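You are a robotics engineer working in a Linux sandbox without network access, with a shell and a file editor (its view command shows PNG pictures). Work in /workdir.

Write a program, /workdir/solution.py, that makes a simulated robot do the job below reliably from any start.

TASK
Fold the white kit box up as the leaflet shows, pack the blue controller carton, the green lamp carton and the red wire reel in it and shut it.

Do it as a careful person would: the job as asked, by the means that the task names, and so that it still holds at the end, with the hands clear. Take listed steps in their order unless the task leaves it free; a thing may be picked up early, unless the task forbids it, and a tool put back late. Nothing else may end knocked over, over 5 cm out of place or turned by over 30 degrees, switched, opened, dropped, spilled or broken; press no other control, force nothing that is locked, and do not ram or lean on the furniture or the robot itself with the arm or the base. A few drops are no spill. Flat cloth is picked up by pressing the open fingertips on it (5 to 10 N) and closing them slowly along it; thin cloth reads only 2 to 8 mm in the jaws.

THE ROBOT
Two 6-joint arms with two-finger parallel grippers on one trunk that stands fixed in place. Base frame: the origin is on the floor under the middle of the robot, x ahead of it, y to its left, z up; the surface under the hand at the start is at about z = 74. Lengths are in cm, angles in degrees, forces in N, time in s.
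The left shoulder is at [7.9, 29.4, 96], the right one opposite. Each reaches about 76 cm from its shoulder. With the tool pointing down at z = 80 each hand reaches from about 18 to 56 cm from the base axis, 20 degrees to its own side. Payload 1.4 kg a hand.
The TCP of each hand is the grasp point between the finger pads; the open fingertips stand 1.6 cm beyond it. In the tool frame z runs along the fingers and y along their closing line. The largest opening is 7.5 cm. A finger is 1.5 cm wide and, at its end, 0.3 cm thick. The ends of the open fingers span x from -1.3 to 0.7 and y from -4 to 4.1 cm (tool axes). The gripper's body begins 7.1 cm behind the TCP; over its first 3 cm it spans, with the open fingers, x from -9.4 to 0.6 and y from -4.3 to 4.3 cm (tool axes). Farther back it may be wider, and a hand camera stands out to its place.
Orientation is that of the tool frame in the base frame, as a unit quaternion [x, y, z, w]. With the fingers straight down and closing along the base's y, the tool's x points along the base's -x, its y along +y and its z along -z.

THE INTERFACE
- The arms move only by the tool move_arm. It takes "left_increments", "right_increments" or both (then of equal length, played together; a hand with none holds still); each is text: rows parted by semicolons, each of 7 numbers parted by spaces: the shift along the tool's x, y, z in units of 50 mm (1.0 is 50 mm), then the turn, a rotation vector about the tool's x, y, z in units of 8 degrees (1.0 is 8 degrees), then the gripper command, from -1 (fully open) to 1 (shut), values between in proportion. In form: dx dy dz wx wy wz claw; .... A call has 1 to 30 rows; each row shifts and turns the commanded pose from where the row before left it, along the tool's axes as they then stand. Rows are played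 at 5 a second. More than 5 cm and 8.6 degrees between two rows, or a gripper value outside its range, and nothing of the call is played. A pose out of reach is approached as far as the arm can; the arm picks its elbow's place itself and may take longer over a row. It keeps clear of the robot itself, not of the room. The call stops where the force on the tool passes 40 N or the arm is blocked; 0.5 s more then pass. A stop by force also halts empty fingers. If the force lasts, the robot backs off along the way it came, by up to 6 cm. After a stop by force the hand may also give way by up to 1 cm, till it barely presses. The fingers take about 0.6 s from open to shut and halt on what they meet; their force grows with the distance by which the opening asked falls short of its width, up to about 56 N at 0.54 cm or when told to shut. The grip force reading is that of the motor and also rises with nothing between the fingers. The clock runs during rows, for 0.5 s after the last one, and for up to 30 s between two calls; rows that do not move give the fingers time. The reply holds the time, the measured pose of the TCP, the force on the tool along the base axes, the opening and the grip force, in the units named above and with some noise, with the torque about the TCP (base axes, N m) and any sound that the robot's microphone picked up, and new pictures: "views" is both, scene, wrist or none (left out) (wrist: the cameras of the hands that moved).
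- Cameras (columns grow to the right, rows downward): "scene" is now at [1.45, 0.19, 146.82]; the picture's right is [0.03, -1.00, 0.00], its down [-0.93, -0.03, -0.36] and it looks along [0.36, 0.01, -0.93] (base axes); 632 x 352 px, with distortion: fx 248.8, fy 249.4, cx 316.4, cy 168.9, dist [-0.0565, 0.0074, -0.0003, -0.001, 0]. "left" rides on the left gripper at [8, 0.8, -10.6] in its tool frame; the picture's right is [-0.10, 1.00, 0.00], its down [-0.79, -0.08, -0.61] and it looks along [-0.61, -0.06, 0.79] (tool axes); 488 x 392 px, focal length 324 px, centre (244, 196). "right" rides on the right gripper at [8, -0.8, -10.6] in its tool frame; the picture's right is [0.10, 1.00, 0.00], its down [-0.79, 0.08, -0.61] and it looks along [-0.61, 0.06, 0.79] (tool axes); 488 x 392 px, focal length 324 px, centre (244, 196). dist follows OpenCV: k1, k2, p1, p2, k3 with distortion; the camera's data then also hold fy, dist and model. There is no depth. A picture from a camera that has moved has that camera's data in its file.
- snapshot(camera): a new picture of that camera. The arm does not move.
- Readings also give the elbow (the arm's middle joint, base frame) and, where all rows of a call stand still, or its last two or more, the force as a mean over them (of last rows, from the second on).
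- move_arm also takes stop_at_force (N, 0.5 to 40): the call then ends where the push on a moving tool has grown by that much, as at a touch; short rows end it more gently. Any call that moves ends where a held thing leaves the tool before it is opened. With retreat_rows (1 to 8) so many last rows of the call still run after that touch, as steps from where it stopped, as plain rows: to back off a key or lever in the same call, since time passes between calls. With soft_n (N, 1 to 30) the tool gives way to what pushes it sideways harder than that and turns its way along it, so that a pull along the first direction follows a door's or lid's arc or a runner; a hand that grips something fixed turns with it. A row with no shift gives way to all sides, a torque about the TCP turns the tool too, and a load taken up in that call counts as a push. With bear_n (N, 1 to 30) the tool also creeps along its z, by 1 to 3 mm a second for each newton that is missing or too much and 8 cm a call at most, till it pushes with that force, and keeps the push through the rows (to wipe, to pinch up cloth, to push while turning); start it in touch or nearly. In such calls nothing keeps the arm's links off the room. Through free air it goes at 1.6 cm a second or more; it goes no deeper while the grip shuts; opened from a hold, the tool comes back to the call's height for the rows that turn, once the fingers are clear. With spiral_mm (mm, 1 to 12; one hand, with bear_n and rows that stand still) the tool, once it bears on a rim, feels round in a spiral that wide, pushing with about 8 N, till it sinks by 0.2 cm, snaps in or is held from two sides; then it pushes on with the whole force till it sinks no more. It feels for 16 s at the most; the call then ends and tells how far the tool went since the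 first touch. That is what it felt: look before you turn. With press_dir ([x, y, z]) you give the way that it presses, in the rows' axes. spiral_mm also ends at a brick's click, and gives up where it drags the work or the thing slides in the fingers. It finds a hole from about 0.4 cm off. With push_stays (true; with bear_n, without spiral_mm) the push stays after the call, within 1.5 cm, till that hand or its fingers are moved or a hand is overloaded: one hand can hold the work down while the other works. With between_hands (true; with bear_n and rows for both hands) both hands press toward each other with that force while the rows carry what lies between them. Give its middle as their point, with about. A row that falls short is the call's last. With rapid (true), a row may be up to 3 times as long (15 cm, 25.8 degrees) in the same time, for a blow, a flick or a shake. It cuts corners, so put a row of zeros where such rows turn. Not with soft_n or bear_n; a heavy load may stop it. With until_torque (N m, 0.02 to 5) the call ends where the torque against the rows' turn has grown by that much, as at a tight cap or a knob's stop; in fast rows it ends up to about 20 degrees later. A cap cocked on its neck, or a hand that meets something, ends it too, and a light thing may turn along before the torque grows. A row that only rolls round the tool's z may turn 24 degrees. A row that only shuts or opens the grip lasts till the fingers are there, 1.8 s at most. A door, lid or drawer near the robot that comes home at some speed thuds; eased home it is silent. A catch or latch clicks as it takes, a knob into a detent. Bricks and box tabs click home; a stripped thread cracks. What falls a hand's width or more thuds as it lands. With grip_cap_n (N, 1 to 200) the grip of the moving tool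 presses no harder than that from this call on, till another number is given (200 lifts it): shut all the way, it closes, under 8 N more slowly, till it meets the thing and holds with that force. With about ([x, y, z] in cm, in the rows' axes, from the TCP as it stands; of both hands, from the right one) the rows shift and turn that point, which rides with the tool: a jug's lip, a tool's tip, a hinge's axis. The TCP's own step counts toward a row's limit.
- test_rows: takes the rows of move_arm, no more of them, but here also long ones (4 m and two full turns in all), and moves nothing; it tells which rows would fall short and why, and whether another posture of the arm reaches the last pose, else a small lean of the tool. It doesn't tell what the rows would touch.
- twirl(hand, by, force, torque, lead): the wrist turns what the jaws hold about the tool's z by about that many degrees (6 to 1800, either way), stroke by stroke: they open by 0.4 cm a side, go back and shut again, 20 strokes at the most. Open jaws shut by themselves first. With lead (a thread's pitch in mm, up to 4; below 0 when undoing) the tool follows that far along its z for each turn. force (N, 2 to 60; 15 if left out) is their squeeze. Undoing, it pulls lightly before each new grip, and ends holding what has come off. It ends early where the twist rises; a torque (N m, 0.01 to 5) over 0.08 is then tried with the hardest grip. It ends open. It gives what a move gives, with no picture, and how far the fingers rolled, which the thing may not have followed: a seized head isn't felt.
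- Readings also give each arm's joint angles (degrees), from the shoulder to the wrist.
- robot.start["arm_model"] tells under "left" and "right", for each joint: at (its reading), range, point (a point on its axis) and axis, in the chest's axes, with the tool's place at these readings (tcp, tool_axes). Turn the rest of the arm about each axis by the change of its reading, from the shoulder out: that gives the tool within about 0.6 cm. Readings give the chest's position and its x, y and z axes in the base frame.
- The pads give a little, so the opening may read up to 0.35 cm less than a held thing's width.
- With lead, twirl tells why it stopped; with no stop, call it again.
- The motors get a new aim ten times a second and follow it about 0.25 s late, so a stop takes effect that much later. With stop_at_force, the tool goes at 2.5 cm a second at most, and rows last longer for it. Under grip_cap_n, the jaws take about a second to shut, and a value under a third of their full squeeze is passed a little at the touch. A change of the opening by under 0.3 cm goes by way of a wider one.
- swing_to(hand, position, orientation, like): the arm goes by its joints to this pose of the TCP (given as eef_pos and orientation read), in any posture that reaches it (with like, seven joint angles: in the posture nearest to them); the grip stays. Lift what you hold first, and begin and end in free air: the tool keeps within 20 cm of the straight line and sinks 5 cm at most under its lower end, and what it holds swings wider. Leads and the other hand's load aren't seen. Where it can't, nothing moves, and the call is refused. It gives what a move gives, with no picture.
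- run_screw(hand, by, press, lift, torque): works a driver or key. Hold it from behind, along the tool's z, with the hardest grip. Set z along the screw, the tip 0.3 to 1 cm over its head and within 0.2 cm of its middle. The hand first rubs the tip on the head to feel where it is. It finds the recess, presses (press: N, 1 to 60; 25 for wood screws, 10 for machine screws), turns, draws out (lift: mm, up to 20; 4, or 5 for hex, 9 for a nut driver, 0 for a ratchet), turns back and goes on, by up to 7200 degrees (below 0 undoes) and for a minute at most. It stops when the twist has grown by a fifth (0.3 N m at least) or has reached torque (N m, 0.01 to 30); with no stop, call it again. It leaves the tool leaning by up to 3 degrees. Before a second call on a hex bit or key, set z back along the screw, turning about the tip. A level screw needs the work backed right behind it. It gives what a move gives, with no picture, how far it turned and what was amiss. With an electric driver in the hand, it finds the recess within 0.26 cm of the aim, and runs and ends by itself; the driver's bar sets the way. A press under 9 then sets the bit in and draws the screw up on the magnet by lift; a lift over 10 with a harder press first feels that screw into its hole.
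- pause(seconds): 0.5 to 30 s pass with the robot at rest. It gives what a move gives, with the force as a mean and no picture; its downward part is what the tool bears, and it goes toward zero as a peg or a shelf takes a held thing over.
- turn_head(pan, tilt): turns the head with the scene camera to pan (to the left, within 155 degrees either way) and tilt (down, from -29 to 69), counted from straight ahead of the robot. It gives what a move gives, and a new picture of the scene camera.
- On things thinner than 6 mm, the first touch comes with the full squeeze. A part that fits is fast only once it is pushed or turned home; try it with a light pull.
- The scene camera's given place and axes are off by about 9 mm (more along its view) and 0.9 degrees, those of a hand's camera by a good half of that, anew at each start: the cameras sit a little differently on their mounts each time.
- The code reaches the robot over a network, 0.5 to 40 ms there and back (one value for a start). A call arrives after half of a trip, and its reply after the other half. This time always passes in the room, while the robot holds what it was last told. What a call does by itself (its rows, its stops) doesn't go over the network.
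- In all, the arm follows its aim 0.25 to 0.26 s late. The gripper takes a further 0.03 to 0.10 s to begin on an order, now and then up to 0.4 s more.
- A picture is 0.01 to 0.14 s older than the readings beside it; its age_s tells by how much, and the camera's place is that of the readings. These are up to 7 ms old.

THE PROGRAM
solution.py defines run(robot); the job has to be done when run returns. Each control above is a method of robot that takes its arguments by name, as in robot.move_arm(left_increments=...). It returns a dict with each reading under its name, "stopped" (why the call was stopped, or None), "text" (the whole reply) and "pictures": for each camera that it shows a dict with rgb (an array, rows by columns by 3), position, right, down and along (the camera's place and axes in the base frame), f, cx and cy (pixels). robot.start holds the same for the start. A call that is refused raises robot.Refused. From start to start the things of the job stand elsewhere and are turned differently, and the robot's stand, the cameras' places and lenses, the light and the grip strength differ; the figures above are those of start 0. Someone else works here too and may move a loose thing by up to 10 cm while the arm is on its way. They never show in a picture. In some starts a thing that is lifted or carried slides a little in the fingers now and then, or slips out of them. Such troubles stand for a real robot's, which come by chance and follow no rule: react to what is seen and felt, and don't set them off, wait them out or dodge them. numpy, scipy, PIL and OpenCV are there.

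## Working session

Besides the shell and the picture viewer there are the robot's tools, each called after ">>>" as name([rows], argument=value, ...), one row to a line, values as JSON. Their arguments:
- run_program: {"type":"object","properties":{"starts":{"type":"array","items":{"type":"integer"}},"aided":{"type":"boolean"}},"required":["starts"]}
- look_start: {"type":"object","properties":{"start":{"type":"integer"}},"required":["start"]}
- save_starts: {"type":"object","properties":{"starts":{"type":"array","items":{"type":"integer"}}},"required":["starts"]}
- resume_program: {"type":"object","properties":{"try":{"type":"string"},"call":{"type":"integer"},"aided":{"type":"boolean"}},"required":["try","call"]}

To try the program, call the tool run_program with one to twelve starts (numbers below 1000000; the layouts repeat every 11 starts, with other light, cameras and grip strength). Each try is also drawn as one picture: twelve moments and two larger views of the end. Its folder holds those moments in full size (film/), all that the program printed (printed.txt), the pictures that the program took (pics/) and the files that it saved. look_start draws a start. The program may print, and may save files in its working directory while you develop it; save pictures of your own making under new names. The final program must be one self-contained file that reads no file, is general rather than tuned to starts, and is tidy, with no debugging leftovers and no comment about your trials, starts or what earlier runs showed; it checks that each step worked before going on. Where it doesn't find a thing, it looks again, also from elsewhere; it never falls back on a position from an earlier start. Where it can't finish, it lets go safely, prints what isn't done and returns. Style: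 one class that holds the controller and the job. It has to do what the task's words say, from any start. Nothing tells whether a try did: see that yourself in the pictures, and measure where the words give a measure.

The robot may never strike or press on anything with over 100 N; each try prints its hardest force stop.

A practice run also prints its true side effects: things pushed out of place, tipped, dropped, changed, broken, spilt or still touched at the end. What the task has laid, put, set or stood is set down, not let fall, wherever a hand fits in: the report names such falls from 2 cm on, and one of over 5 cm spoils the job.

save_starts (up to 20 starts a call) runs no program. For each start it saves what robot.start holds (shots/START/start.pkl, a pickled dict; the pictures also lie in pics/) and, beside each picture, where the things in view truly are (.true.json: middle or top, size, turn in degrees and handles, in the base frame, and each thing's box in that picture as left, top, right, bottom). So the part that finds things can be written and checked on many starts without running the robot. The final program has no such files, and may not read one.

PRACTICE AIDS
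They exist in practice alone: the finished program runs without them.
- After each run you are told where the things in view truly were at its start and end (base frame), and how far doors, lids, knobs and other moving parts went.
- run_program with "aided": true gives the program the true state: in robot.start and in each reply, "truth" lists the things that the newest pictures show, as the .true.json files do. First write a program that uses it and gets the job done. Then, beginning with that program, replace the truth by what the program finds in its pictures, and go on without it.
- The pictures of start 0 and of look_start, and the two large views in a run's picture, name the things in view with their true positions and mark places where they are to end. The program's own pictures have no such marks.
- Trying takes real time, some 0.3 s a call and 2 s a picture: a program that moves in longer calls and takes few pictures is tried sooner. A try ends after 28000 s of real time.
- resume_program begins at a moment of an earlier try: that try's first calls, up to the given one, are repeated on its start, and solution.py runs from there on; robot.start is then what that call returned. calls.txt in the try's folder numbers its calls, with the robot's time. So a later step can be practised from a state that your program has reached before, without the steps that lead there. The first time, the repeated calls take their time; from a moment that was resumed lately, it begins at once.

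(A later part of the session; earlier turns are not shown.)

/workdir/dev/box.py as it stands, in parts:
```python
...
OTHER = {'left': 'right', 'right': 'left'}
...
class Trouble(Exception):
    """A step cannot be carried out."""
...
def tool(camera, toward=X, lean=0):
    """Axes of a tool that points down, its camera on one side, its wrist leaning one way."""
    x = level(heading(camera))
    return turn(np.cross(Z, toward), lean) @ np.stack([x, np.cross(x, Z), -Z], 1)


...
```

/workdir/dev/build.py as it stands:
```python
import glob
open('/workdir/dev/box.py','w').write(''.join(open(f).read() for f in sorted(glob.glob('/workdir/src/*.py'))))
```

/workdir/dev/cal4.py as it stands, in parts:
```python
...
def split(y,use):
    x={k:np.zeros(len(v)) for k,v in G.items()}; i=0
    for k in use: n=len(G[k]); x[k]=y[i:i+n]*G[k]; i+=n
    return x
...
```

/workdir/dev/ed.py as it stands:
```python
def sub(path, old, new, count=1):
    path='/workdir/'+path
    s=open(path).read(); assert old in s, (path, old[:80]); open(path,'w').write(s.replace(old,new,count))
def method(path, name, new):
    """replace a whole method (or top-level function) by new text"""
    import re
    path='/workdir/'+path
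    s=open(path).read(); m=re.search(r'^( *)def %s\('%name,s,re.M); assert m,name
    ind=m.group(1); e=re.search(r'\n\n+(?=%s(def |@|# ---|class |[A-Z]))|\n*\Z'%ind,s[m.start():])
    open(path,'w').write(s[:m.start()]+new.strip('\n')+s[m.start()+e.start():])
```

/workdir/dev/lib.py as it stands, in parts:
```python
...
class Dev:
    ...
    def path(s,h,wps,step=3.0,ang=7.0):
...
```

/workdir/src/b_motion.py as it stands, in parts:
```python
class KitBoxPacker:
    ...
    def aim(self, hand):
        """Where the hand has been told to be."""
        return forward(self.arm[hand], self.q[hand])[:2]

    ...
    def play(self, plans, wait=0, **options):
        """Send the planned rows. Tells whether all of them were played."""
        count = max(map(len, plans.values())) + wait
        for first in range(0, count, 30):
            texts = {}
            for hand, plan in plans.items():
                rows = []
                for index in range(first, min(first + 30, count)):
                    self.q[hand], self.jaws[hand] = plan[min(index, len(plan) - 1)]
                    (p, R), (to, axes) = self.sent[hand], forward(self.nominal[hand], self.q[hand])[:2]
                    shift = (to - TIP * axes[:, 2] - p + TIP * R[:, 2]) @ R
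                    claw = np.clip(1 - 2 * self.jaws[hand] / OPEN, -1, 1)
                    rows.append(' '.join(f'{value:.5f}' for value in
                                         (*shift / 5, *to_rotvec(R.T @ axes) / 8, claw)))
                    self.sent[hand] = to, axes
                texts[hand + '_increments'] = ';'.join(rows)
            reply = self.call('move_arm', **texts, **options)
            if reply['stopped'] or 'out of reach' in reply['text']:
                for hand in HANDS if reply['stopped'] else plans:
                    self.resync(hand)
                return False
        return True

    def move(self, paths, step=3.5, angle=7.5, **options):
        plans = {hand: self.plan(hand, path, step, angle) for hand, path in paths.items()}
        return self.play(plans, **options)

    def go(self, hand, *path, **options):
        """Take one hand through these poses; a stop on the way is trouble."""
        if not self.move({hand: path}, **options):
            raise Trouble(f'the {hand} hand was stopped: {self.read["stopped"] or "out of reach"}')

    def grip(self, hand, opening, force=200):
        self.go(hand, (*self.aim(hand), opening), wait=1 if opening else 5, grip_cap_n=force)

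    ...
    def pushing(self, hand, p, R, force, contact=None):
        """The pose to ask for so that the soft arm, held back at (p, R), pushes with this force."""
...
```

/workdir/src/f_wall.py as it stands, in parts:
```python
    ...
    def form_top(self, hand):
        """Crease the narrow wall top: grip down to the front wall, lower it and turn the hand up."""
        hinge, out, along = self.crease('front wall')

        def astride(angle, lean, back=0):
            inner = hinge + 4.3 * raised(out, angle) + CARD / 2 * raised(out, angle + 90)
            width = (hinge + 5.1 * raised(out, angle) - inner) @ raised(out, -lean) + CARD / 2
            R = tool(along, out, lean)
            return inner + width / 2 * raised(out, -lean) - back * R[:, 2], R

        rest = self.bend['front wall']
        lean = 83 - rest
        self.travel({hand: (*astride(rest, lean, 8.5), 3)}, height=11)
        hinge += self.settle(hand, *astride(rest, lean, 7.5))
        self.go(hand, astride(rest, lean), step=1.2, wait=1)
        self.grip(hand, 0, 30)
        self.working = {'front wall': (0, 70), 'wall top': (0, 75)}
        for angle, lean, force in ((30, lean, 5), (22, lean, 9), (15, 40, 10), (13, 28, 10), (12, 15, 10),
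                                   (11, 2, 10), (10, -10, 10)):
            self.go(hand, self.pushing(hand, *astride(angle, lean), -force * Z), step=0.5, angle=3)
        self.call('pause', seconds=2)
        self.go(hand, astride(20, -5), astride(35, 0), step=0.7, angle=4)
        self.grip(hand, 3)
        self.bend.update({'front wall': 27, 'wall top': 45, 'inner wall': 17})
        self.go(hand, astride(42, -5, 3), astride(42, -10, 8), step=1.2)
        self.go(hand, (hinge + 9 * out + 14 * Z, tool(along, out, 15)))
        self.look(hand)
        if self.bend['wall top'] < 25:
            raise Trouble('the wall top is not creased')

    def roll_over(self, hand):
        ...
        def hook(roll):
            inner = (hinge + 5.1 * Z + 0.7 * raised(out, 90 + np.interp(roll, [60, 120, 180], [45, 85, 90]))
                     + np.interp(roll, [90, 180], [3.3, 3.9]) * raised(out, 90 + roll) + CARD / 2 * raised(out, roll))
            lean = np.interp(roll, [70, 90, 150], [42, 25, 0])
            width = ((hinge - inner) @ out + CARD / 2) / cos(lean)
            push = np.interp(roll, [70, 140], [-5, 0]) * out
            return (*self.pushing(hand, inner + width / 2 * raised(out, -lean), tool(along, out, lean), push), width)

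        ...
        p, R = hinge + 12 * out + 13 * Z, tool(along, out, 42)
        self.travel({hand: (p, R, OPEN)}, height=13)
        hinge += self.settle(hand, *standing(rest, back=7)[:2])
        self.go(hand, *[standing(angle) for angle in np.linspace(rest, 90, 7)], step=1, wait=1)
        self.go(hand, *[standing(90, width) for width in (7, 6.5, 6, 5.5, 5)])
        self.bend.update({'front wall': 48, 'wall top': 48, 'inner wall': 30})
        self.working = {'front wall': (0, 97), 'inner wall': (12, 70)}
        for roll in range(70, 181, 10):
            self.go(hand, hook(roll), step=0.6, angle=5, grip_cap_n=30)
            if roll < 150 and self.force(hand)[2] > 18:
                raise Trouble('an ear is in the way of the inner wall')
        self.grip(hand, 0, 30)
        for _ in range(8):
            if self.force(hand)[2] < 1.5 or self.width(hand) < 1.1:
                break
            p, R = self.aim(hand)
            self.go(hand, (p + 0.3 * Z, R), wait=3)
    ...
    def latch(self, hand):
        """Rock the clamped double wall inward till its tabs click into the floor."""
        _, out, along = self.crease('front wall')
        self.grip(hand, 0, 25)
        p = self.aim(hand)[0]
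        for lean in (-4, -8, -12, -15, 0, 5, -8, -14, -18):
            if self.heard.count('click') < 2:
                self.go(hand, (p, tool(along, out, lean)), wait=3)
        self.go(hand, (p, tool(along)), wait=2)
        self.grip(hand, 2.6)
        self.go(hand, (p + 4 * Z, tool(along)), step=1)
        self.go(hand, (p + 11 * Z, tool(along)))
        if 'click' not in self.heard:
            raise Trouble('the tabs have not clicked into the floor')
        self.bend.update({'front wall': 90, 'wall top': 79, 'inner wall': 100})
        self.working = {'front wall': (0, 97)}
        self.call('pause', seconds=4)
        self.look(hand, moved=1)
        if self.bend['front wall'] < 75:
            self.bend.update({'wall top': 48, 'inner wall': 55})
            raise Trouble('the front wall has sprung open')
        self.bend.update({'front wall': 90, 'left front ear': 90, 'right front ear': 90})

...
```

>>> run_program(starts=[0,8], aided=true)

```text
start 0: the program ran to its end; ended at 1092 s after 656 calls; force stops 1, the hardest at 40 N; side effects: none; picture: runs/066_start0/film.png
truly, at the start (base frame, cm): white kit box middle [41.4, 5.3, 74.1], turned -72.0 degrees; blue controller carton middle [48.2, 29.4, 74.9], turned 101.0 degrees; white kit box inside top [41.6, 5.4, 74.3], turned -72.0 degrees; green lamp carton middle [53.8, -11.6, 74.9], turned 55.0 degrees; red wire reel middle [38.1, -16.1, 74.9], turned -119.0 degrees; white kit box left side middle [38.0, 16.0, 74.1], turned to -0.0 degrees (shut 90.0, open 0.0); white kit box left front ear middle [29.2, 13.2, 74.1], turned to -0.0 degrees (shut 90.0, open 0.0); white kit box left back ear middle [46.8, 18.8, 74.1], turned to 0.0 degrees (shut 90.0, open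 0.0); white kit box front wall middle [32.6, 2.5, 74.1], turned to -0.0 degrees (shut 90.0, open 0.0); white kit box wall top middle [29.9, 1.7, 74.1], turned to -0.0 degrees (shut 90.0, open 0.0); white kit box back wall middle [50.2, 8.1, 74.1], turned to -0.0 degrees (shut 90.0, open 0.0); white kit box inner wall middle [27.1, 0.8, 74.1], turned to -0.0 degrees (shut 90.0, open 0.0); white kit box left lid wing middle [55.7, 20.4, 74.1], turned to 0.0 degrees (shut 90.0, open 0.0); white kit box lid middle [58.5, 10.7, 74.1], turned to -0.0 degrees (shut 90.0, open 0.0); white kit box right side middle [44.8, -5.4, 74.1], turned to -0.0 degrees (shut 90.0, open 0.0); white kit box right front ear middle [36.0, -8.2, 74.1], turned to -0.0 degrees (shut 90.0, open 0.0)
truly, at the end (base frame, cm): white kit box middle [38.8, 1.9, 74.1], turned -179.0 degrees; blue controller carton middle [32.8, 38.1, 74.9], turned 180.0 degrees; white kit box inside top [38.8, 1.8, 74.3], turned -179.0 degrees; green lamp carton middle [44.0, -37.9, 74.9], turned 0.0 degrees; red wire reel middle [33.2, -37.7, 74.9], turned -144.0 degrees; white kit box lid flap middle [39.4, -24.2, 74.2], turned to 0.0 degrees (shut 90.0, open 0.0); white kit box right lid wing middle [29.1, -16.5, 74.2], turned to 0.1 degrees (shut 90.0, open 0.0); white kit box lid middle [39.2, -16.0, 74.2], turned to -0.0 degrees (shut 90.0, open 0.0); white kit box wall top middle [38.6, 11.7, 78.5], turned to 44.1 degrees (shut 90.0, open 0.0); white kit box inner wall middle [38.7, 9.6, 80.4], turned to 47.1 degrees (shut 90.0, open 0.0); white kit box front wall middle [38.7, 10.2, 76.2], turned to 52.2 degrees (shut 90.0, open 0.0); white kit box right front ear middle [32.9, 8.2, 76.9], turned to 88.8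 degrees (shut 90.0, open 0.0); white kit box left lid wing middle [49.3, -16.1, 74.2], turned to 0.1 degrees (shut 90.0, open 0.0); white kit box left front ear middle [44.7, 8.5, 77.0], turned to 87.0 degrees (shut 90.0, open 0.0); white kit box back wall middle [39.0, -7.3, 74.2], turned to 0.0 degrees (shut 90.0, open 0.0); white kit box right back ear middle [33.0, -4.6, 76.8], turned to 87.5 degrees (shut 90.0, open 0.0)
truly, parts that move: white kit box left side turns from 90 (shut) to 0 (open) degrees: -0 at the start, -0 to 151.8 on the way, 84.4 at the end; white kit box left front ear turns from 90 (shut) to 0 (open) degrees: -0 at the start, -47.3 to 156.2 on the way, 87 at the end; white kit box left back ear turns from 90 (shut) to 0 (open) degrees: 0 at the start, -47.3 to 156.8 on the way, 84.1 at the end; white kit box front wall turns from 90 (shut) to 0 (open) degrees: -0 at the start, -0.4 to 91.2 on the way, 52.2 at the end; white kit box wall top turns from 90 (shut) to 0 (open) degrees: -0 at the start, -2.1 to 80.4 on the way, 44.1 at the end; white kit box back wall turns from 90 (shut) to 0 (open) degrees: -0 at the start, -2.2 to 1.3 on the way, 0 at the end; white kit box inner wall turns from 90 (shut) to 0 (open) degrees: -0 at the start, -0 to 87.1 on the way, 47.1 at the end; white kit box left lid wing turns from 90 (shut) to 0 (open) degrees: 0 at the start, 0 to 0.2 on the way, 0.1 at the end
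FAILED the left hand was stopped: stopped in row 2 (left hand): the held thing left the

start 8: the program ran to its end; ended at 1158 s after 683 calls; force stops 0; side effects: none; picture: runs/066_start8/film.png
truly, at the start (base frame, cm): white kit box middle [45.1, 12.5, 74.1], turned -46.0 degrees; blue controller carton middle [22.5, 1.0, 74.9], turned -106.0 degrees; white kit box inside top [45.2, 12.6, 74.3], turned -46.0 degrees; green lamp carton middle [50.6, -18.0, 74.9], turned 44.0 degrees; red wire reel middle [32.2, -11.6, 74.9], turned -117.0 degrees; white kit box left front ear middle [30.7, 14.2, 74.1], turned to -0.0 degrees (shut 90.0, open 0.0); white kit box front wall middle [38.4, 6.1, 74.1], turned to -0.0 degrees (shut 90.0, open 0.0); white kit box wall top middle [36.3, 4.1, 74.1], turned to -0.0 degrees (shut 90.0, open 0.0); white kit box inner wall middle [34.3, 2.2, 74.1], turned to -0.0 degrees (shut 90.0, open 0.0); white kit box left side middle [37.3, 20.6, 74.1], turned to -0.0 degrees (shut 90.0, open 0.0); white kit box right front ear middle [46.1, -2.0, 74.1], turned to -0.0 degrees (shut 90.0, open 0.0); white kit box left back ear middle [44.0, 27.0, 74.1], turned to 0.0 degrees (shut 90.0, open 0.0); white kit box back wall middle [51.8, 18.9, 74.1], turned to -0.0 degrees (shut 90.0, open 0.0); white kit box right side middle [52.8, 4.4, 74.1], turned to -0.0 degrees (shut 90.0, open 0.0); white kit box right back ear middle [59.5, 10.8, 74.1], turned to 0.0 degrees (shut 90.0, open 0.0); white kit box left lid wing middle [51.3, 32.4, 74.1], turned to 0.0 degrees (shut 90.0, open 0.0)
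truly, at the end (base frame, cm): white kit box middle [38.3, 2.9, 74.1], turned -180.0 degrees; blue controller carton middle [33.7, 38.2, 74.9], turned 0.0 degrees; white kit box inside top [38.3, 2.7, 74.3], turned -180.0 degrees; green lamp carton middle [34.2, -37.7, 74.9], turned 1.0 degrees; red wire reel middle [45.1, -37.5, 74.9], turned -157.0 degrees; white kit box lid flap middle [38.5, -23.3, 74.2], turned to 0.0 degrees (shut 90.0, open 0.0); white kit box wall top middle [38.2, 12.7, 78.5], turned to 46.2 degrees (shut 90.0, open 0.0); white kit box right lid wing middle [28.3, -15.4, 74.2], turned to 0.1 degrees (shut 90.0, open 0.0); white kit box inner wall middle [38.2, 10.5, 80.2], turned to 48.4 degrees (shut 90.0, open 0.0); white kit box lid middle [38.4, -15.0, 74.2], turned to -0.0 degrees (shut 90.0, open 0.0); white kit box front wall middle [38.2, 11.2, 76.2], turned to 52.1 degrees (shut 90.0, open 0.0); white kit box right front ear middle [32.4, 9.3, 76.8], turned to 88.2 degrees (shut 90.0, open 0.0); white kit box left lid wing middle [48.5, -15.2, 74.2], turned to 0.1 degrees (shut 90.0, open 0.0); white kit box left front ear middle [44.1, 9.5, 76.9], turned to 85.8 degrees (shut 90.0, open 0.0); white kit box back wall middle [38.4, -6.3, 74.2], turned to 0.0 degrees (shut 90.0, open 0.0); white kit box right back ear middle [32.5, -3.5, 76.8], turned to 88.0 degrees (shut 90.0, open 0.0)
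truly, parts that move: white kit box left front ear turns from 90 (shut) to 0 (open) degrees: -0 at the start, -52.6 to 153.7 on the way, 85.8 at the end; white kit box front wall turns from 90 (shut) to 0 (open) degrees: -0 at the start, -2.5 to 90.9 on the way, 52.1 at the end; white kit box wall top turns from 90 (shut) to 0 (open) degrees: -0 at the start, -0.1 to 84.7 on the way, 46.2 at the end; white kit box inner wall turns from 90 (shut) to 0 (open) degrees: -0 at the start, -0.1 to 92.2 on the way, 48.4 at the end; white kit box left side turns from 90 (shut) to 0 (open) degrees: -0 at the start, -0 to 153.2 on the way, 87 at the end; white kit box right front ear turns from 90 (shut) to 0 (open) degrees: -0 at the start, -40 to 158.2 on the way, 88.2 at the end; white kit box left back ear turns from 90 (shut) to 0 (open) degrees: 0 at the start, -52.6 to 154 on the way, 85.6 at the end; white kit box back wall turns from 90 (shut) to 0 (open) degrees: -0 at the start, -1.6 to 1.3 on the way, 0 at the end
FAILED the left hand was stopped: stopped in row 1 (left hand): the held thing left the
```

```bash
cd /workdir; cat > dev/sum.sh <<'EOF'
#!/bin/bash
for d in /workdir/runs/$1_*; do echo "== $(basename $d) $(grep MARK $d/log.txt | tail -1)"; grep -E "TROUBLE|FAILED" $d/log.txt | cut -c1-${2:-150}; done
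EOF
chmod +x dev/sum.sh; dev/sum.sh 066
```

```text
== 066_start0 461 MARK 5 fold the back ears clock 770.9 real 625
539 TROUBLE the left hand was stopped: stopped in row 1 (left hand): the held thing left the tool; the commanded pose is now the measured one ['fold_f
567 TROUBLE the left hand was stopped: stopped in row 1 (left hand): the held thing left the tool; the commanded pose is now the measured one ['fold_f
594 TROUBLE the left hand was stopped: stopped in row 1 (left hand): the held thing left the tool; the commanded pose is now the measured one ['fold_f
622 TROUBLE the left hand was stopped: stopped in row 1 (left hand): the held thing left the tool; the commanded pose is now the measured one ['fold_f
650 TROUBLE the left hand was stopped: stopped in row 2 (left hand): the held thing left the tool; the commanded pose is now the measured one ['fold_f
656 FAILED Trouble('the left hand was stopped: stopped in row 2 (left hand): the held thing left the tool; the  [('logged', 56), ('fold_front', 1524),
== 066_start8 482 MARK 5 fold the back ears clock 827.8 real 661
72 TROUBLE a hand was stopped on its way: stopped in row 9 (right hand): the held thing left the tool; the commanded pose is now the measured one ['cl
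560 TROUBLE the left hand was stopped: stopped in row 1 (left hand): the held thing left the tool; the commanded pose is now the measured one ['fold_f
588 TROUBLE the left hand was stopped: stopped in row 1 (left hand): the held thing left the tool; the commanded pose is now the measured one ['fold_f
616 TROUBLE the left hand was stopped: stopped in row 1 (left hand): the held thing left the tool; the commanded pose is now the measured one ['fold_f
646 TROUBLE the left hand was stopped: stopped in row 1 (left hand): the held thing left the tool; the commanded pose is now the measured one ['fold_f
677 TROUBLE the left hand was stopped: stopped in row 1 (left hand): the held thing left the tool; the commanded pose is now the measured one ['fold_f
683 FAILED Trouble('the left hand was stopped: stopped in row 1 (left hand): the held thing left the tool; the  [('logged', 56), ('fold_front', 1524),
```

```bash
cd /workdir; cat > dev/lg.py <<'EOF'
"""lg.py RUN_startS from to [keys] : log lines with only the named creases"""
import sys,re
run,a,b=sys.argv[1],int(sys.argv[2]),int(sys.argv[3]); keys=sys.argv[4].split(',') if len(sys.argv)>4 else []
for l in open('/workdir/runs/%s/log.txt'%run):
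    n=l.split(' ',1)[0]
    if n.isdigit() and a<=int(n)<=b:
        l=re.sub(r' ?\b(LS|RS|LF|LB|RF|RB|FW|WT|IW|BW|LID|LW|RW|FL)=-?\d+(\(-?\d+\))?',lambda m:m.group(0) if m.group(1) in keys else '',l.rstrip())
        l=re.sub(r'\[ +','[',re.sub(r' +',' ',l)).replace(' t0','').replace('. ]',']').replace('. ',' ')
        print(l[:170])
EOF
python3 dev/lg.py 066_start0 505 541 FW,WT,IW; echo; python3 dev/lg.py 066_start8 538 561 FW,WT,IW
```

```text
505 fold_front/raise_wall l[-0.6 -15.1 13.8] F[1 1 0] w0.0 FW=42 IW=16 B38.6,2.0,-179
508 look l 0.67 box [38.1 1.9 -179.3] err [-0.5 -0.1 -0.3] FW=42 IW=22(16)
509 form_top/travel l[-0 -15.5 9.2] F[0 -1 2] w3.0 FW=42 IW=16 B38.6,2.0,-179
510 form_top/settle l[0 -15 8.5] F[0 0 1] w3.0 FW=42 IW=16 B38.6,2.0,-179
511 form_top/settle l[-0 -14.9 8.5] F[0 -1 1] w3.0 FW=42 IW=16 B38.6,2.1,-179
512 fold_front/form_top l[0.1 -9.6 3.2] F[2 -1 1] w3.0 FW=42 IW=16 B38.6,2.1,-179
513 form_top/grip l[0 -9.5 3.1] F[1 -1 2] w0.3 FW=47 IW=4 B38.6,2.1,-179
514 fold_front/form_top l[0 -9.8 2.7] F[3 -3 10] w0.3 FW=43 WT=3 IW=4 B38.6,2.1,-179
515 fold_front/form_top l[0 -10.1 2.4] F[-2 -4 16] w0.3 FW=39 WT=6 IW=4 B38.6,2.1,-179
516 fold_front/form_top l[0.1 -10.2 2] F[-1 -10 19] w0.4 FW=35 WT=9 IW=6 B38.6,2.1,-179
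517 fold_front/form_top l[0.1 -10.4 1.9] F[-4 -10 20] w0.6 FW=33 WT=22 IW=10 B38.6,2.1,-179
518 fold_front/form_top l[0.1 -10.9 1.2] F[-1 -4 15] w0.9 FW=21 WT=52 IW=11 B38.6,2.1,-179
519 fold_front/form_top l[0.1 -11.8 0.6] F[2 -3 4] w0.3 FW=6 WT=68 IW=17 B38.6,2.1,-179
520 fold_front/form_top l[0.1 -11.6 0.8] F[2 -5 5] w0.3 FW=7 WT=80 IW=17 B38.6,2.1,-179
521 fold_front/form_top l[0.1 -11.7 0.7] F[3 -5 4] w0.3 r[0.2 0.5 -0] F[-3 6 23] w0.0 FW=7 WT=80 IW=16 B38.6,2.1,-179
522 fold_front/form_top l[0.1 -11 2.7] F[-3 1 1] w0.3 FW=29 WT=56 IW=9 B38.6,2.1,-179
523 form_top/grip l[0.2 -10.4 2.6] F[-3 1 0] w3.0 FW=29 WT=44 IW=11 B38.6,2.1,-179
524 fold_front/form_top l[-0.2 -8.5 10.9] F[1 -1 0] w3.0 FW=30 WT=44 IW=14 B38.6,2.1,-179
525 fold_front/form_top l[0.1 -15.9 13.9] F[-3 -1 -1] w3.0 FW=30 WT=44 IW=14 B38.6,2.1,-179
528 look l 0.80 box [38 1.9 -179.5] err [-0.6 -0.2 -0.5] FW=25(30) WT=51(44) IW=18(14)
529 roll_over/travel l[-0 -18.7 13.1] F[0 0 2] w7.5 FW=30 WT=44 IW=14 B38.6,2.1,-179
530 roll_over/settle l[-0 -12.6 9.1] F[0 -1 2] w7.5 FW=30 WT=44 IW=14 B38.6,2.1,-179
531 fold_front/roll_over l[0.2 -3.9 7] F[0 -4 -2] w7.5 FW=90 WT=43 IW=14 B38.6,2.1,-179
532 fold_front/roll_over l[0.1 -4.7 6.3] F[0 -3 2] w5.1 FW=91 WT=43 IW=14 B38.6,2.1,-179
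533 fold_front/roll_over l[0.1 -4.8 5.6] F[0 -4 3] w5.1 FW=91 WT=47 IW=16 B38.6,2.1,-179
534 fold_front/roll_over l[0.2 -4.5 5.3] F[1 -6 1] w4.8 FW=91 WT=47 IW=28 B38.6,2.1,-179
535 fold_front/roll_over l[0.1 -4.5 5.2] F[3 -6 5] w4.5 FW=91 WT=47 IW=34 B38.6,2.1,-179
536 fold_front/roll_over l[0.1 -4.5 4.9] F[3 -8 7] w4.5 FW=91 WT=48 IW=40 B38.6,2.1,-179
537 fold_front/roll_over l[0.1 -4.6 4.5] F[1 -5 9] w4.4 FW=91 WT=48 IW=48 B38.6,2.1,-179
538 fold_front/roll_over l[0 -4.4 3.9] F[3 -4 6] w4.7 FW=90 WT=47 IW=60 B38.6,2.1,-179
539 ! stopped in row 1 (left hand): the held thing left the tool; the commanded pose is now the measured one
539 fold_front/roll_over l[0.1 -4.9 3.6] F[1 -1 2] w4.0 FW=89 WT=47 IW=72 B38.6,2.1,-179
539 TROUBLE the left hand was stopped: stopped in row 1 (left hand): the held thing left the tool; the commanded pose is now the measured one ['fold_front', 'roll_over', 
539 <lambda> l[0.1 -4.9 3.6] F[1 -1 2] w4.0 FW=89 WT=47 IW=72 B38.6,2.1,-179
540 back_off/withdraw l[0.1 -5 3.7] F[1 0 1] w5.5 FW=86 WT=54 IW=60 B38.6,2.1,-179
541 back_off/withdraw l[-0.1 -6.2 11] F[0 1 -2] w5.5 FW=52 WT=44 IW=37 B38.6,2.1,-179

538 fold_front/form_top l[0.2 -11 1.2] F[0 -6 16] w0.9 FW=20 WT=53 IW=10 B38.2,2.6,-180
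539 fold_front/form_top l[0.2 -11.2 0.9] F[2 -4 12] w1.0 FW=13 WT=76 IW=10 B38.2,2.6,-180
540 fold_front/form_top l[0.1 -11.7 0.6] F[4 -3 4] w0.3 FW=4 WT=84 IW=16 B38.2,2.6,-180
541 fold_front/form_top l[0.1 -11.7 0.6] F[3 -4 5] w0.3 r[0.1 0.7 -0.1] F[-1 5 21] w0.0 FW=4 WT=85 IW=15 B38.2,2.6,-180
542 fold_front/form_top l[0.1 -11.2 2.5] F[-2 0 0] w0.3 FW=25 WT=60 IW=10 B38.2,2.6,-180
543 form_top/grip l[-0 -10.6 2.5] F[-3 1 -2] w3.0 FW=25 WT=46 IW=11 B38.2,2.6,-180
544 fold_front/form_top l[-0.2 -8.4 10.8] F[0 0 -1] w3.0 FW=29 WT=46 IW=14 B38.2,2.6,-180
545 fold_front/form_top l[0.1 -15.9 13.9] F[-3 0 0] w3.0 FW=29 WT=46 IW=14 B38.2,2.6,-180
548 look l 0.74 box [37.2 2.3 -180.3] err [-1 -0.3 -0.3] FW=24(29) WT=50(46) IW=17(14)
549 roll_over/travel l[-0.1 -18.9 13] F[0 0 0] w7.5 FW=29 WT=46 IW=14 B38.2,2.6,-180
550 roll_over/settle l[0.1 -12.8 9] F[0 0 1] w7.5 FW=29 WT=46 IW=14 B38.2,2.6,-180
551 roll_over/settle l[-0 -12.7 8.9] F[1 -1 0] w7.5 FW=29 WT=46 IW=14 B38.2,2.6,-180
552 fold_front/roll_over l[-0 -3.8 6.8] F[-1 -5 -3] w7.5 FW=90 WT=45 IW=14 B38.2,2.6,-180
553 fold_front/roll_over l[-0.2 -4.8 6.1] F[0 -3 1] w5.0 FW=91 WT=46 IW=15 B38.2,2.6,-180
554 fold_front/roll_over l[-0.1 -4.8 5.5] F[1 -5 4] w5.0 FW=91 WT=51 IW=16 B38.2,2.6,-180
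555 fold_front/roll_over l[-0.1 -4.6 5.1] F[0 -7 2] w4.8 FW=91 WT=59 IW=19 B38.2,2.6,-180
556 fold_front/roll_over l[-0.2 -4.5 4.8] F[2 -7 1] w4.6 FW=91 WT=64 IW=24 B38.2,2.6,-180
557 fold_front/roll_over l[-0.2 -4.5 4.6] F[2 -7 6] w4.5 FW=91 WT=64 IW=29 B38.2,2.6,-180
558 fold_front/roll_over l[-0.1 -4.5 4.3] F[1 -7 10] w4.4 FW=91 WT=62 IW=37 B38.2,2.6,-180
559 fold_front/roll_over l[-0.1 -4.7 3.8] F[1 -5 10] w4.1 FW=91 WT=58 IW=52 B38.2,2.6,-180
560 ! stopped in row 1 (left hand): the held thing left the tool; the commanded pose is now the measured one
560 fold_front/roll_over l[-0.1 -4.9 3.3] F[0 0 3] w3.7 FW=90 WT=59 IW=66 B38.2,2.6,-180
560 TROUBLE the left hand was stopped: stopped in row 1 (left hand): the held thing left the tool; the commanded pose is now the measured one ['fold_front', 'roll_over', 
560 <lambda> l[-0.1 -4.9 3.3] F[0 0 3] w3.7 FW=90 WT=59 IW=66 B38.2,2.6,-180
561 back_off/withdraw l[-0.1 -4.9 3.4] F[1 -1 0] w3.8 FW=90 WT=62 IW=63 B38.2,2.6,-180
```

```bash
cd /workdir && python3 dev/lg.py 059_start2 478 511 FW,WT,IW
```

```text
478 roll_over/settle l[0.4 -12.6 8.8] F[1 -1 2] w7.5 FW=27 WT=47 IW=15 B36.3,2.0,-180
479 roll_over/settle l[-0.2 -12.6 8.9] F[3 0 1] w7.5 FW=27 WT=47 IW=15 B36.3,2.0,-180
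480 fold_front/roll_over l[0 -3.8 6.7] F[1 -6 -3] w7.5 FW=90 WT=46 IW=15 B36.3,2.0,-180
481 fold_front/roll_over l[-0.1 -4.8 6.1] F[0 -4 2] w5.0 FW=91 WT=46 IW=15 B36.3,2.0,-180
482 fold_front/roll_over l[-0.1 -4.8 5.3] F[0 -4 3] w5.0 FW=91 WT=51 IW=16 B36.3,2.0,-180
483 fold_front/roll_over l[-0.1 -4.6 5] F[0 -5 0] w4.8 FW=90 WT=59 IW=19 B36.3,2.0,-180
484 fold_front/roll_over l[-0.1 -4.6 4.9] F[3 -4 0] w4.5 FW=91 WT=63 IW=22 B36.3,2.0,-180
485 fold_front/roll_over l[-0.3 -4.5 4.5] F[2 -5 3] w4.5 FW=91 WT=68 IW=25 B36.3,2.0,-180
486 fold_front/roll_over l[-0.2 -4.6 4.1] F[2 -5 6] w4.3 FW=91 WT=71 IW=30 B36.3,2.0,-180
487 fold_front/roll_over l[-0.2 -4.7 3.6] F[2 -5 8] w4.1 FW=91 WT=75 IW=38 B36.3,2.0,-180
488 fold_front/roll_over l[-0.2 -4.9 3.3] F[1 -4 9] w3.6 FW=91 WT=75 IW=49 B36.3,2.0,-180
489 fold_front/roll_over l[-0.2 -5.3 2.7] F[2 -1 6] w3.2 FW=88 WT=78 IW=61 B36.3,2.0,-180
490 fold_front/roll_over l[-0.1 -5.5 2.5] F[2 -3 6] w2.8 FW=90 WT=81 IW=65 B36.3,2.0,-180
491 fold_front/roll_over l[-0.1 -5.6 2] F[2 -2 4] w2.6 FW=88 WT=84 IW=70 B36.3,2.0,-180
492 fold_front/roll_over l[-0 -5.9 2] F[-3 0 13] w1.7 FW=90 WT=81 IW=84 B36.3,2.0,-180
493 fold_front/roll_over l[-0.1 -6.1 1.9] F[-3 -1 17] w1.5 FW=90 WT=74 IW=95 B36.3,2.0,-180
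494 roll_over/grip l[-0.1 -6.4 1.9] F[-4 1 16] w0.9 FW=90 WT=70 IW=110 B36.3,2.0,-180
495 roll_over/grip l[-0 -6.4 1.9] F[1 -1 15] w0.8 FW=90 WT=70 IW=110 B36.3,2.0,-180
496 fold_front/lift_off r[0.2 0.6 0.7] F[-2 -2 -2] w0.0 FW=90 WT=70 IW=110 B36.3,2.0,-180
497 fold_front/lift_off r[-0.1 2 6.2] F[0 0 -2] w0.0 FW=90 WT=70 IW=110 B36.3,2.0,-180
498 retire/travel FW=90 WT=70 IW=110 B36.3,2.0,-180
499 latch/grip l[-0.1 -6.4 1.9] F[1 -2 14] w0.9 FW=90 WT=70 IW=110 B36.3,2.0,-180
500 fold_front/latch l[-0 -6.4 1.9] F[-1 -5 11] w0.9 FW=90 WT=72 IW=108 B36.3,2.0,-180
501 fold_front/latch l[-0 -5.7 1.9] F[-2 -2 12] w1.0 FW=90 WT=75 IW=105 B36.2,1.2,179
502 ! heard: click, click
502 fold_front/latch l[-0 -5.6 1.9] F[-4 -1 11] w1.2 FW=90 WT=80 IW=101 B36.2,0.9,178
503 fold_front/latch l[-0.1 -6 1.8] F[-3 3 13] w0.9 FW=90 WT=80 IW=101 B36.2,1.3,-179 t1
504 latch/grip l[-0.1 -6.3 1.4] F[0 1 1] w2.6 FW=90 WT=79 IW=100 B36.2,1.3,-179
505 fold_front/latch l[-0.3 -6.2 5] F[0 -1 -2] w2.6 FW=90 WT=79 IW=100 B36.2,1.3,-179
506 fold_front/latch l[-0.9 -5.8 12] F[0 1 -2] w2.6 FW=90 WT=79 IW=100 B36.2,1.3,-179
509 look l 0.77 box [36.9 0.9 -179.7] err [0.7 -0.4 -0.7] FW=86(90) WT=80 IW=0(100)
510 retire/travel FW=90 WT=79 IW=100 B36.2,1.3,-179
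511 MARK 6 fold the double front wall clock 911.5 real 143
```

```bash
cd /workdir && python3 dev/lg.py 066_start8 0 100 | grep -E "item|TROUBLE|calibrated|survey|MARK|look|^7[0-9] |^6[5-9] " | cut -c1-130; grep -h MARK runs/066_start8/log.txt runs/066_start0/log.txt; grep -n "stopped in" runs/066_start0/log.txt | head -3 | cut -c1-200
```

```text
1 survey/travel B45.1,12.5,-46
2 prepare/survey B45.1,12.5,-46
3 survey box [43.5 12.4 -46.9] err [-1.6 -0.1 -0.9] edge 17.5 leaflet 65.5
48 calibrated box [44.2 12.1 -46.7] err [-0.9 -0.4 -0.7] 14 tips [2, 2] 49s [0.4 -0.8 1.1 1 0.6 0.4] [-0.2 -0.2 1.4 -2.7 0.9 2]
49 item blue s [21.8 1 74.5] err [-0.7 -0 0.5]
49 item gree s [49.8 -18.5 44.7] err [-0.8 -0.5 0.7]
49 item red s [31.3 -11.8 0] err [-0.9 -0.2 0]
52 item gree r [49.8 -18.2 43.5] err [-0.8 -0.2 -0.5]
62 item gree r [33 -38 181.2] err [-1.2 -0.3 0.2]
64 item blue s [21.8 1 74.5] err [-0.7 -0 0.5]
64 item gree s [33.1 -38.5 179] err [-1.1 -0.8 -2]
64 item red s [31.3 -11.8 0] err [-0.9 -0.2 0]
65 pick/travel r[8.6 -25.9 6.2] F[0 0 0] w7.5 B45.1,12.5,-46
67 item red r [31.2 -11.7 0] err [-1 -0.1 0]
68 pick/settle r[8.4 -25.7 3] F[0 -1 1] w7.5 B45.1,12.5,-46
69 pick/settle r[8.3 -25.9 2.7] F[0 1 1] w7.5 B45.1,12.5,-46
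70 park/pick r[8.4 -25.9 0.5] F[0 -1 0] w7.5 B45.1,12.5,-46
71 pick/grip r[8.4 -25.9 0.3] F[-1 -3 1] w4.7 B45.1,12.5,-46
72 ! stopped in row 9 (right hand): the held thing left the tool; the commanded pose is now the measured one
72 park/travel r[23.9 -27.1 1.8] F[0 3 -1] w3.3 B45.1,12.5,-46
72 TROUBLE a hand was stopped on its way: stopped in row 9 (right hand): the held thing left the tool; the commanded pose is now t
72 prepare r[23.9 -27.1 1.8] F[0 3 -1] w3.3 B45.1,12.5,-46
73 put_back/travel r[8.3 -25.4 2.2] F[0 1 1] w0.0 B45.1,12.5,-46
74 put_back/release r[8.3 -25.3 0.7] F[0 0 1] w0.0 B45.1,12.5,-46
75 release/grip r[8.3 -25.4 0.6] F[0 1 0] w0.8 B45.1,12.5,-46
76 put_back/release r[8.4 -25.1 7.7] F[0 0 -1] w0.8 B45.1,12.5,-46
77 back_off/withdraw r[8.3 -24.8 8] F[1 3 0] w0.8 B45.1,12.5,-46
78 back_off/withdraw B45.1,12.5,-46
79 retire/travel B45.1,12.5,-46
80 item blue s [21.8 1 74.6] err [-0.7 -0 0.6]
80 item gree s [33.1 -38.4 3.2] err [-1.1 -0.7 2.2]
80 item red s [34.9 -14.2 0] err [-0.9 -0.3 0]
83 item red r [34.7 -14.2 0] err [-1.1 -0.3 0]
93 item red r [44.2 -37.7 0] err [-0.9 -0.2 0]
95 item blue s [21.8 1 74.5] err [-0.7 -0 0.5]
95 item gree s [33 -38.4 3.8] err [-1.2 -0.7 2.8]
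95 item red s None
97 item red s [44 -38.1 0] err [-1.1 -0.6 0]
209 MARK 1 make room clock 362.4 real 241
267 MARK 2 fold the left side clock 448.5 real 312
357 MARK 3 fold the right side clock 584.5 real 424
428 MARK 4 fold the front ears clock 723.5 real 557
482 MARK 5 fold the back ears clock 827.8 real 661
169 MARK 1 make room clock 290.0 real 189
267 MARK 2 fold the left side clock 422.3 real 295
326 MARK 3 fold the right side clock 507.1 real 365
393 MARK 4 fold the front ears clock 637.6 real 494
461 MARK 5 fold the back ears clock 770.9 real 625
129:181   ! stopped in row 1 (left hand): the force on the tool passed its limit at 40 N (the readings are from after the stop); the commanded pose is now the measured one
222:289   ! stopped in row 3 (right hand): the held thing left the tool; the commanded pose is now the measured one
390:482   ! stopped in row 3 (left hand): the held thing left the tool; the commanded pose is now the measured one
```

```bash
cd /workdir && python3 dev/lg.py 066_start0 170 267 LS | grep -v "follow/steer" | cut -c1-120 | awk 'NR<=62'
```

```text
170 look 0.87 box [36 0.8 -86.6] err [-0.6 -0.1 0.4]
171 approach/travel l[-11.5 -0.2 7.3] F[0 0 1] w6.7 B36.6,0.9,-87
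174 look l 0.88 box [36 0.8 -86.5] err [-0.6 -0.1 0.5]
175 pinch/settle l[-11.5 -0.1 1.5] F[0 -1 1] w6.7 B36.6,0.9,-87
176 pinch/settle l[-11.3 0.1 1.4] F[-2 -3 1] w6.7 B36.6,0.9,-87
177 pinch/press l[-11.3 0 0.3] F[0 0 2] w6.7 B36.6,0.9,-87
178 pinch/press l[-11.5 -0.1 -0.2] F[1 3 20] w6.7 B36.6,0.9,-87
179 pinch/press l[-11.5 -0.2 -0.3] F[-1 0 23] w6.7 B36.6,0.9,-87
180 fold_up/pinch l[-11.4 -0.2 -0.3] F[-4 2 25] w6.7 B36.6,0.9,-87
181 ! stopped in row 1 (left hand): the force on the tool passed its limit at 40 N (the readings are from after the stop
181 fold_up/pinch l[-11 -0.2 -0.1] F[-1 2 6] w6.0 B36.6,0.9,-87
182 fold_up/pinch l[-10.9 -0.1 -0.1] F[0 2 4] w5.7 B36.6,0.9,-87
183 fold_up/pinch l[-11.3 -0.1 0.7] F[1 2 -2] w6.7 B36.6,0.7,-86
184 fold_up/pinch l[-10.7 0.2 6.7] F[0 0 0] w6.7 B36.6,0.7,-86
187 look l 0.85 box [36 0.6 -86.4] err [-0.6 -0.1 -0.4]
188 approach/travel l[-11.2 -0.3 7.2] F[0 -1 1] w6.7 B36.6,0.7,-86
191 look l 0.88 box [35.9 0.6 -86.3] err [-0.7 -0.1 -0.3]
192 pinch/settle l[-11.5 -0.2 1.4] F[0 1 0] w6.7 B36.6,0.7,-86
193 pinch/settle l[-11.3 -0 1.3] F[-1 -3 1] w6.7 B36.6,0.7,-86
194 pinch/press l[-11.3 0 0.2] F[0 -1 1] w6.7 B36.6,0.7,-86
195 pinch/press l[-11.5 -0.1 -0.3] F[-2 1 24] w6.7 B36.6,0.7,-86
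196 fold_up/pinch l[-11.3 -0.1 -0.3] F[-5 2 25] w6.7 B36.6,0.7,-86
197 fold_up/pinch l[-11 -0.1 -0.3] F[-2 1 24] w5.7 B36.6,0.8,-86
198 fold_up/pinch l[-11 -0.1 -0.1] F[-4 2 22] w5.7 LS=5 B36.6,0.7,-86
199 fold_up/pinch l[-10.9 -0.1 0.2] F[-3 2 24] w5.7 LS=10 B36.6,0.7,-86
200 fold_up/pinch l[-10.9 -0.1 0.4] F[-2 1 21] w5.6 LS=15 B36.6,0.7,-86
201 fold_up/pinch l[-11.1 -0.1 0.5] F[-1 0 19] w4.2 B36.6,0.7,-86
202 fold_up/pinch l[-10.4 0 0.2] F[2 2 18] w1.1 LS=2 B36.6,1.4,-86
203 fold_up/pinch l[-10.2 0.2 0.1] F[-1 -1 12] w0.0 LS=2 B36.6,1.9,-86
204 fold_up/pinch l[-11.4 0.1 1.9] F[3 2 -1] w6.6 LS=3 B36.7,0.4,-85
205 fold_up/pinch l[-11.5 -0 7.1] F[1 2 0] w6.6 LS=3 B36.7,0.4,-85
208 look l 0.88 box [36 0.3 -84.8] err [-0.7 -0.1 0.2] LS=4
209 approach/travel l[-11.5 -0.2 7.2] F[0 -1 1] w6.6 LS=3 B36.7,0.4,-85
212 look l 0.87 box [36 0.3 -84.8] err [-0.7 -0.1 0.2] LS=4
213 pinch/settle l[-11.5 -0.3 1.5] F[0 -1 2] w6.6 LS=3 B36.7,0.4,-85
214 pinch/settle l[-11.3 0 1.2] F[-2 -3 2] w6.6 LS=3 B36.7,0.4,-85
215 pinch/press l[-11.3 0.1 0.2] F[1 0 2] w6.6 LS=3 B36.7,0.4,-85
216 pinch/press l[-11.5 -0.2 -0.3] F[3 2 20] w6.6 LS=3 B36.7,0.4,-85
217 pinch/press l[-11.4 -0.2 -0.3] F[2 1 23] w6.6 LS=3 B36.7,0.4,-85
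218 fold_up/pinch l[-11.3 -0.1 -0.3] F[-2 1 23] w6.6 LS=3 B36.7,0.4,-85
219 fold_up/pinch l[-11.5 -0.3 -0.4] F[1 2 24] w6.6 LS=3 B36.7,0.4,-85
220 fold_up/pinch l[-11.3 -0.2 -0.3] F[0 1 23] w6.6 LS=3 B36.7,0.4,-85
221 fold_up/pinch l[-11.3 -0.2 -0.3] F[-5 3 26] w6.6 LS=3 B36.7,0.4,-85
222 fold_up/pinch l[-11 -0.3 -0.4] F[-2 3 24] w5.8 LS=3 B36.7,0.4,-85
223 fold_up/pinch l[-10.9 -0.2 -0.1] F[-3 2 25] w5.8 LS=8 B36.7,0.4,-85
224 fold_up/pinch l[-10.8 -0.1 0.2] F[-3 1 26] w5.7 LS=14 B36.7,0.4,-85
225 fold_up/pinch l[-10.8 -0.1 0.4] F[-2 1 24] w5.7 LS=18 B36.7,0.4,-85
226 fold_up/pinch l[-11 -0.2 0.7] F[0 3 22] w5.1 LS=23 B36.7,0.4,-85
227 fold_up/pinch l[-11.1 -0.1 0.8] F[-1 1 24] w4.8 LS=26 B36.7,0.4,-85
228 fold_up/pinch l[-11 -0.2 1] F[-1 0 23] w4.8 LS=31 B36.7,0.4,-85
229 fold_up/pinch l[-10.8 -0.2 1.1] F[-1 0 23] w4.8 LS=35 B36.7,0.4,-85
230 fold_up/pinch l[-10.7 -0.2 1.3] F[0 0 23] w4.8 LS=40 B36.7,0.4,-85
231 fold_up/pinch l[-10.7 -0.2 1.4] F[0 0 23] w4.7 LS=44 B36.7,0.4,-85
232 fold_up/pinch l[-10.6 -0.2 1.4] F[0 -1 23] w4.7 LS=44 B36.7,0.4,-85
233 fold_up/pinch l[-11 0.1 2.9] F[3 3 -2] w6.6 LS=20 B36.8,0.2,-85
234 fold_up/pinch l[-11.6 -0.1 7.1] F[2 1 0] w6.6 LS=20 B36.8,0.2,-85
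237 look l 0.85 box [36.1 0 -84.6] err [-0.7 -0.2 0.4] LS=19
238 retire/travel LS=20 B36.8,0.2,-85
239 approach/travel r[2.7 -0.2 8.8] F[1 -4 0] w0.0 LS=20 B36.8,0.2,-85
242 look r 0.88 box [36.2 0 -84.7] err [-0.6 -0.2 0.3] LS=19
243 hold/settle r[1.9 -0 1.8] F[0 0 2] w0.0 LS=20 B36.8,0.2,-85
244 hold/settle r[1.6 -0.1 1.4] F[2 -2 1] w0.0 LS=20 B36.8,0.2,-85
```

```bash
cd /workdir && python3 - <<'EOF'
import sys; sys.path.insert(0,'dev')
from ed import *
sub('src/b_motion.py','''    def grip(self, hand, opening, force=200):''','''    def insist(self, hand, pose, **options):
        """Go to a pose; where a panel springs out of the fingers on the way, both hands carry on."""
        other = self.aim(OTHER[hand])
        if not self.move({hand: [pose]}, **options):
            if not self.slipped():
                raise Trouble(f'the {hand} hand was stopped: {self.read["stopped"] or "out of reach"}')
            self.move({hand: [pose], OTHER[hand]: [other]}, **options)

    def slipped(self):
        return 'left the tool' in (self.read['stopped'] or '')

    def grip(self, hand, opening, force=200):''')
sub('src/b_motion.py','''            if reply['stopped'] or 'out of reach' in reply['text']:
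''','''            if self.slipped():
                self.carrying = None
            if reply['stopped'] or 'out of reach' in reply['text']:
''')
sub('src/f_wall.py',"            self.go(hand, hook(roll), step=0.6, angle=5, grip_cap_n=30)","            self.insist(hand, hook(roll), step=0.6, angle=5, grip_cap_n=30)")
sub('src/f_wall.py',"            self.go(hand, self.pushing(hand, *astride(angle, lean), -force * Z), step=0.5, angle=3)","            self.insist(hand, self.pushing(hand, *astride(angle, lean), -force * Z), step=0.5, angle=3)")
sub('src/f_wall.py',"                self.go(hand, (p, tool(along, out, lean)), wait=3)","                self.insist(hand, (p, tool(along, out, lean)), wait=3)")
EOF
python3 dev/build.py
```

```text
(no output)
```

>>> resume_program(try="066_start0", call=461, aided=true)

```text
start 0: the program ran to its end; ended at 1189 s after 255 calls; force stops 1, the hardest at 40 N; side effects: none; picture: runs/067_start0/film.png
truly, at the start (base frame, cm): white kit box middle [41.4, 5.3, 74.1], turned -72.0 degrees; blue controller carton middle [48.2, 29.4, 74.9], turned 101.0 degrees; white kit box inside top [41.6, 5.4, 74.3], turned -72.0 degrees; green lamp carton middle [53.8, -11.6, 74.9], turned 55.0 degrees; red wire reel middle [38.1, -16.1, 74.9], turned -119.0 degrees; white kit box left side middle [38.0, 16.0, 74.1], turned to -0.0 degrees (shut 90.0, open 0.0); white kit box left front ear middle [29.2, 13.2, 74.1], turned to -0.0 degrees (shut 90.0, open 0.0); white kit box left back ear middle [46.8, 18.8, 74.1], turned to 0.0 degrees (shut 90.0, open 0.0); white kit box front wall middle [32.6, 2.5, 74.1], turned to -0.0 degrees (shut 90.0, open 0.0); white kit box wall top middle [29.9, 1.7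, 74.1], turned to -0.0 degrees (shut 90.0, open 0.0); white kit box back wall middle [50.2, 8.1, 74.1], turned to -0.0 degrees (shut 90.0, open 0.0); white kit box inner wall middle [27.1, 0.8, 74.1], turned to -0.0 degrees (shut 90.0, open 0.0); white kit box left lid wing middle [55.7, 20.4, 74.1], turned to 0.0 degrees (shut 90.0, open 0.0); white kit box lid middle [58.5, 10.7, 74.1], turned to -0.0 degrees (shut 90.0, open 0.0); white kit box right side middle [44.8, -5.4, 74.1], turned to -0.0 degrees (shut 90.0, open 0.0); white kit box right front ear middle [36.0, -8.2, 74.1], turned to -0.0 degrees (shut 90.0, open 0.0)
truly, at the end (base frame, cm): white kit box middle [37.7, 2.1, 74.2], turned -179.0 degrees; blue controller carton middle [32.8, 38.1, 74.9], turned 180.0 degrees; white kit box inside top [37.7, 2.0, 74.3], turned -179.0 degrees; green lamp carton middle [44.0, -37.9, 74.9], turned 0.0 degrees; red wire reel middle [33.2, -37.7, 74.9], turned -144.0 degrees; white kit box lid flap middle [38.2, -24.0, 74.2], turned to 0.0 degrees (shut 90.0, open 0.0); white kit box right lid wing middle [28.0, -16.3, 74.2], turned to 0.3 degrees (shut 90.0, open 0.0); white kit box lid middle [38.1, -15.8, 74.1], turned to -0.0 degrees (shut 90.0, open 0.0); white kit box wall top middle [37.6, 8.5, 79.4], turned to 71.5 degrees (shut 90.0, open 0.0); white kit box right front ear middle [31.8, 8.4, 76.8], turned to 89.6 degrees (shut 90.0, open 0.0); white kit box front wall middle [37.6, 8.8, 76.7], turned to 89.8 degrees (shut 90.0, open 0.0); white kit box left lid wing middle [48.2, -15.9, 74.2], turned to 0.2 degrees (shut 90.0, open 0.0); white kit box inner wall middle [37.6, 8.1, 76.9], turned to 107.3 degrees (shut 90.0, open 0.0); white kit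 box left front ear middle [43.4, 8.6, 76.8], turned to 89.6 degrees (shut 90.0, open 0.0); white kit box back wall middle [37.9, -7.1, 74.2], turned to -0.0 degrees (shut 90.0, open 0.0); white kit box right back ear middle [32.0, -4.4, 76.8], turned to 87.5 degrees (shut 90.0, open 0.0)
truly, parts that move: white kit box left side turns from 90 (shut) to 0 (open) degrees: -0 at the start, -0 to 151.8 on the way, 88.5 at the end; white kit box left front ear turns from 90 (shut) to 0 (open) degrees: -0 at the start, -47.3 to 156.2 on the way, 89.6 at the end; white kit box left back ear turns from 90 (shut) to 0 (open) degrees: 0 at the start, -47.3 to 156.8 on the way, 90.8 at the end; white kit box front wall turns from 90 (shut) to 0 (open) degrees: -0 at the start, -0.3 to 91.3 on the way, 89.8 at the end; white kit box wall top turns from 90 (shut) to 0 (open) degrees: -0 at the start, -2 to 81 on the way, 71.5 at the end; white kit box back wall turns from 90 (shut) to 0 (open) degrees: -0 at the start, -2.2 to 3.3 on the way, -0 at the end; white kit box inner wall turns from 90 (shut) to 0 (open) degrees: -0 at the start, -0 to 112.9 on the way, 107.3 at the end; white kit box left lid wing turns from 90 (shut) to 0 (open) degrees: 0 at the start, 0 to 0.2 on the way, 0.2 at the end
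FAILED the tabs have not clicked into the floor
```

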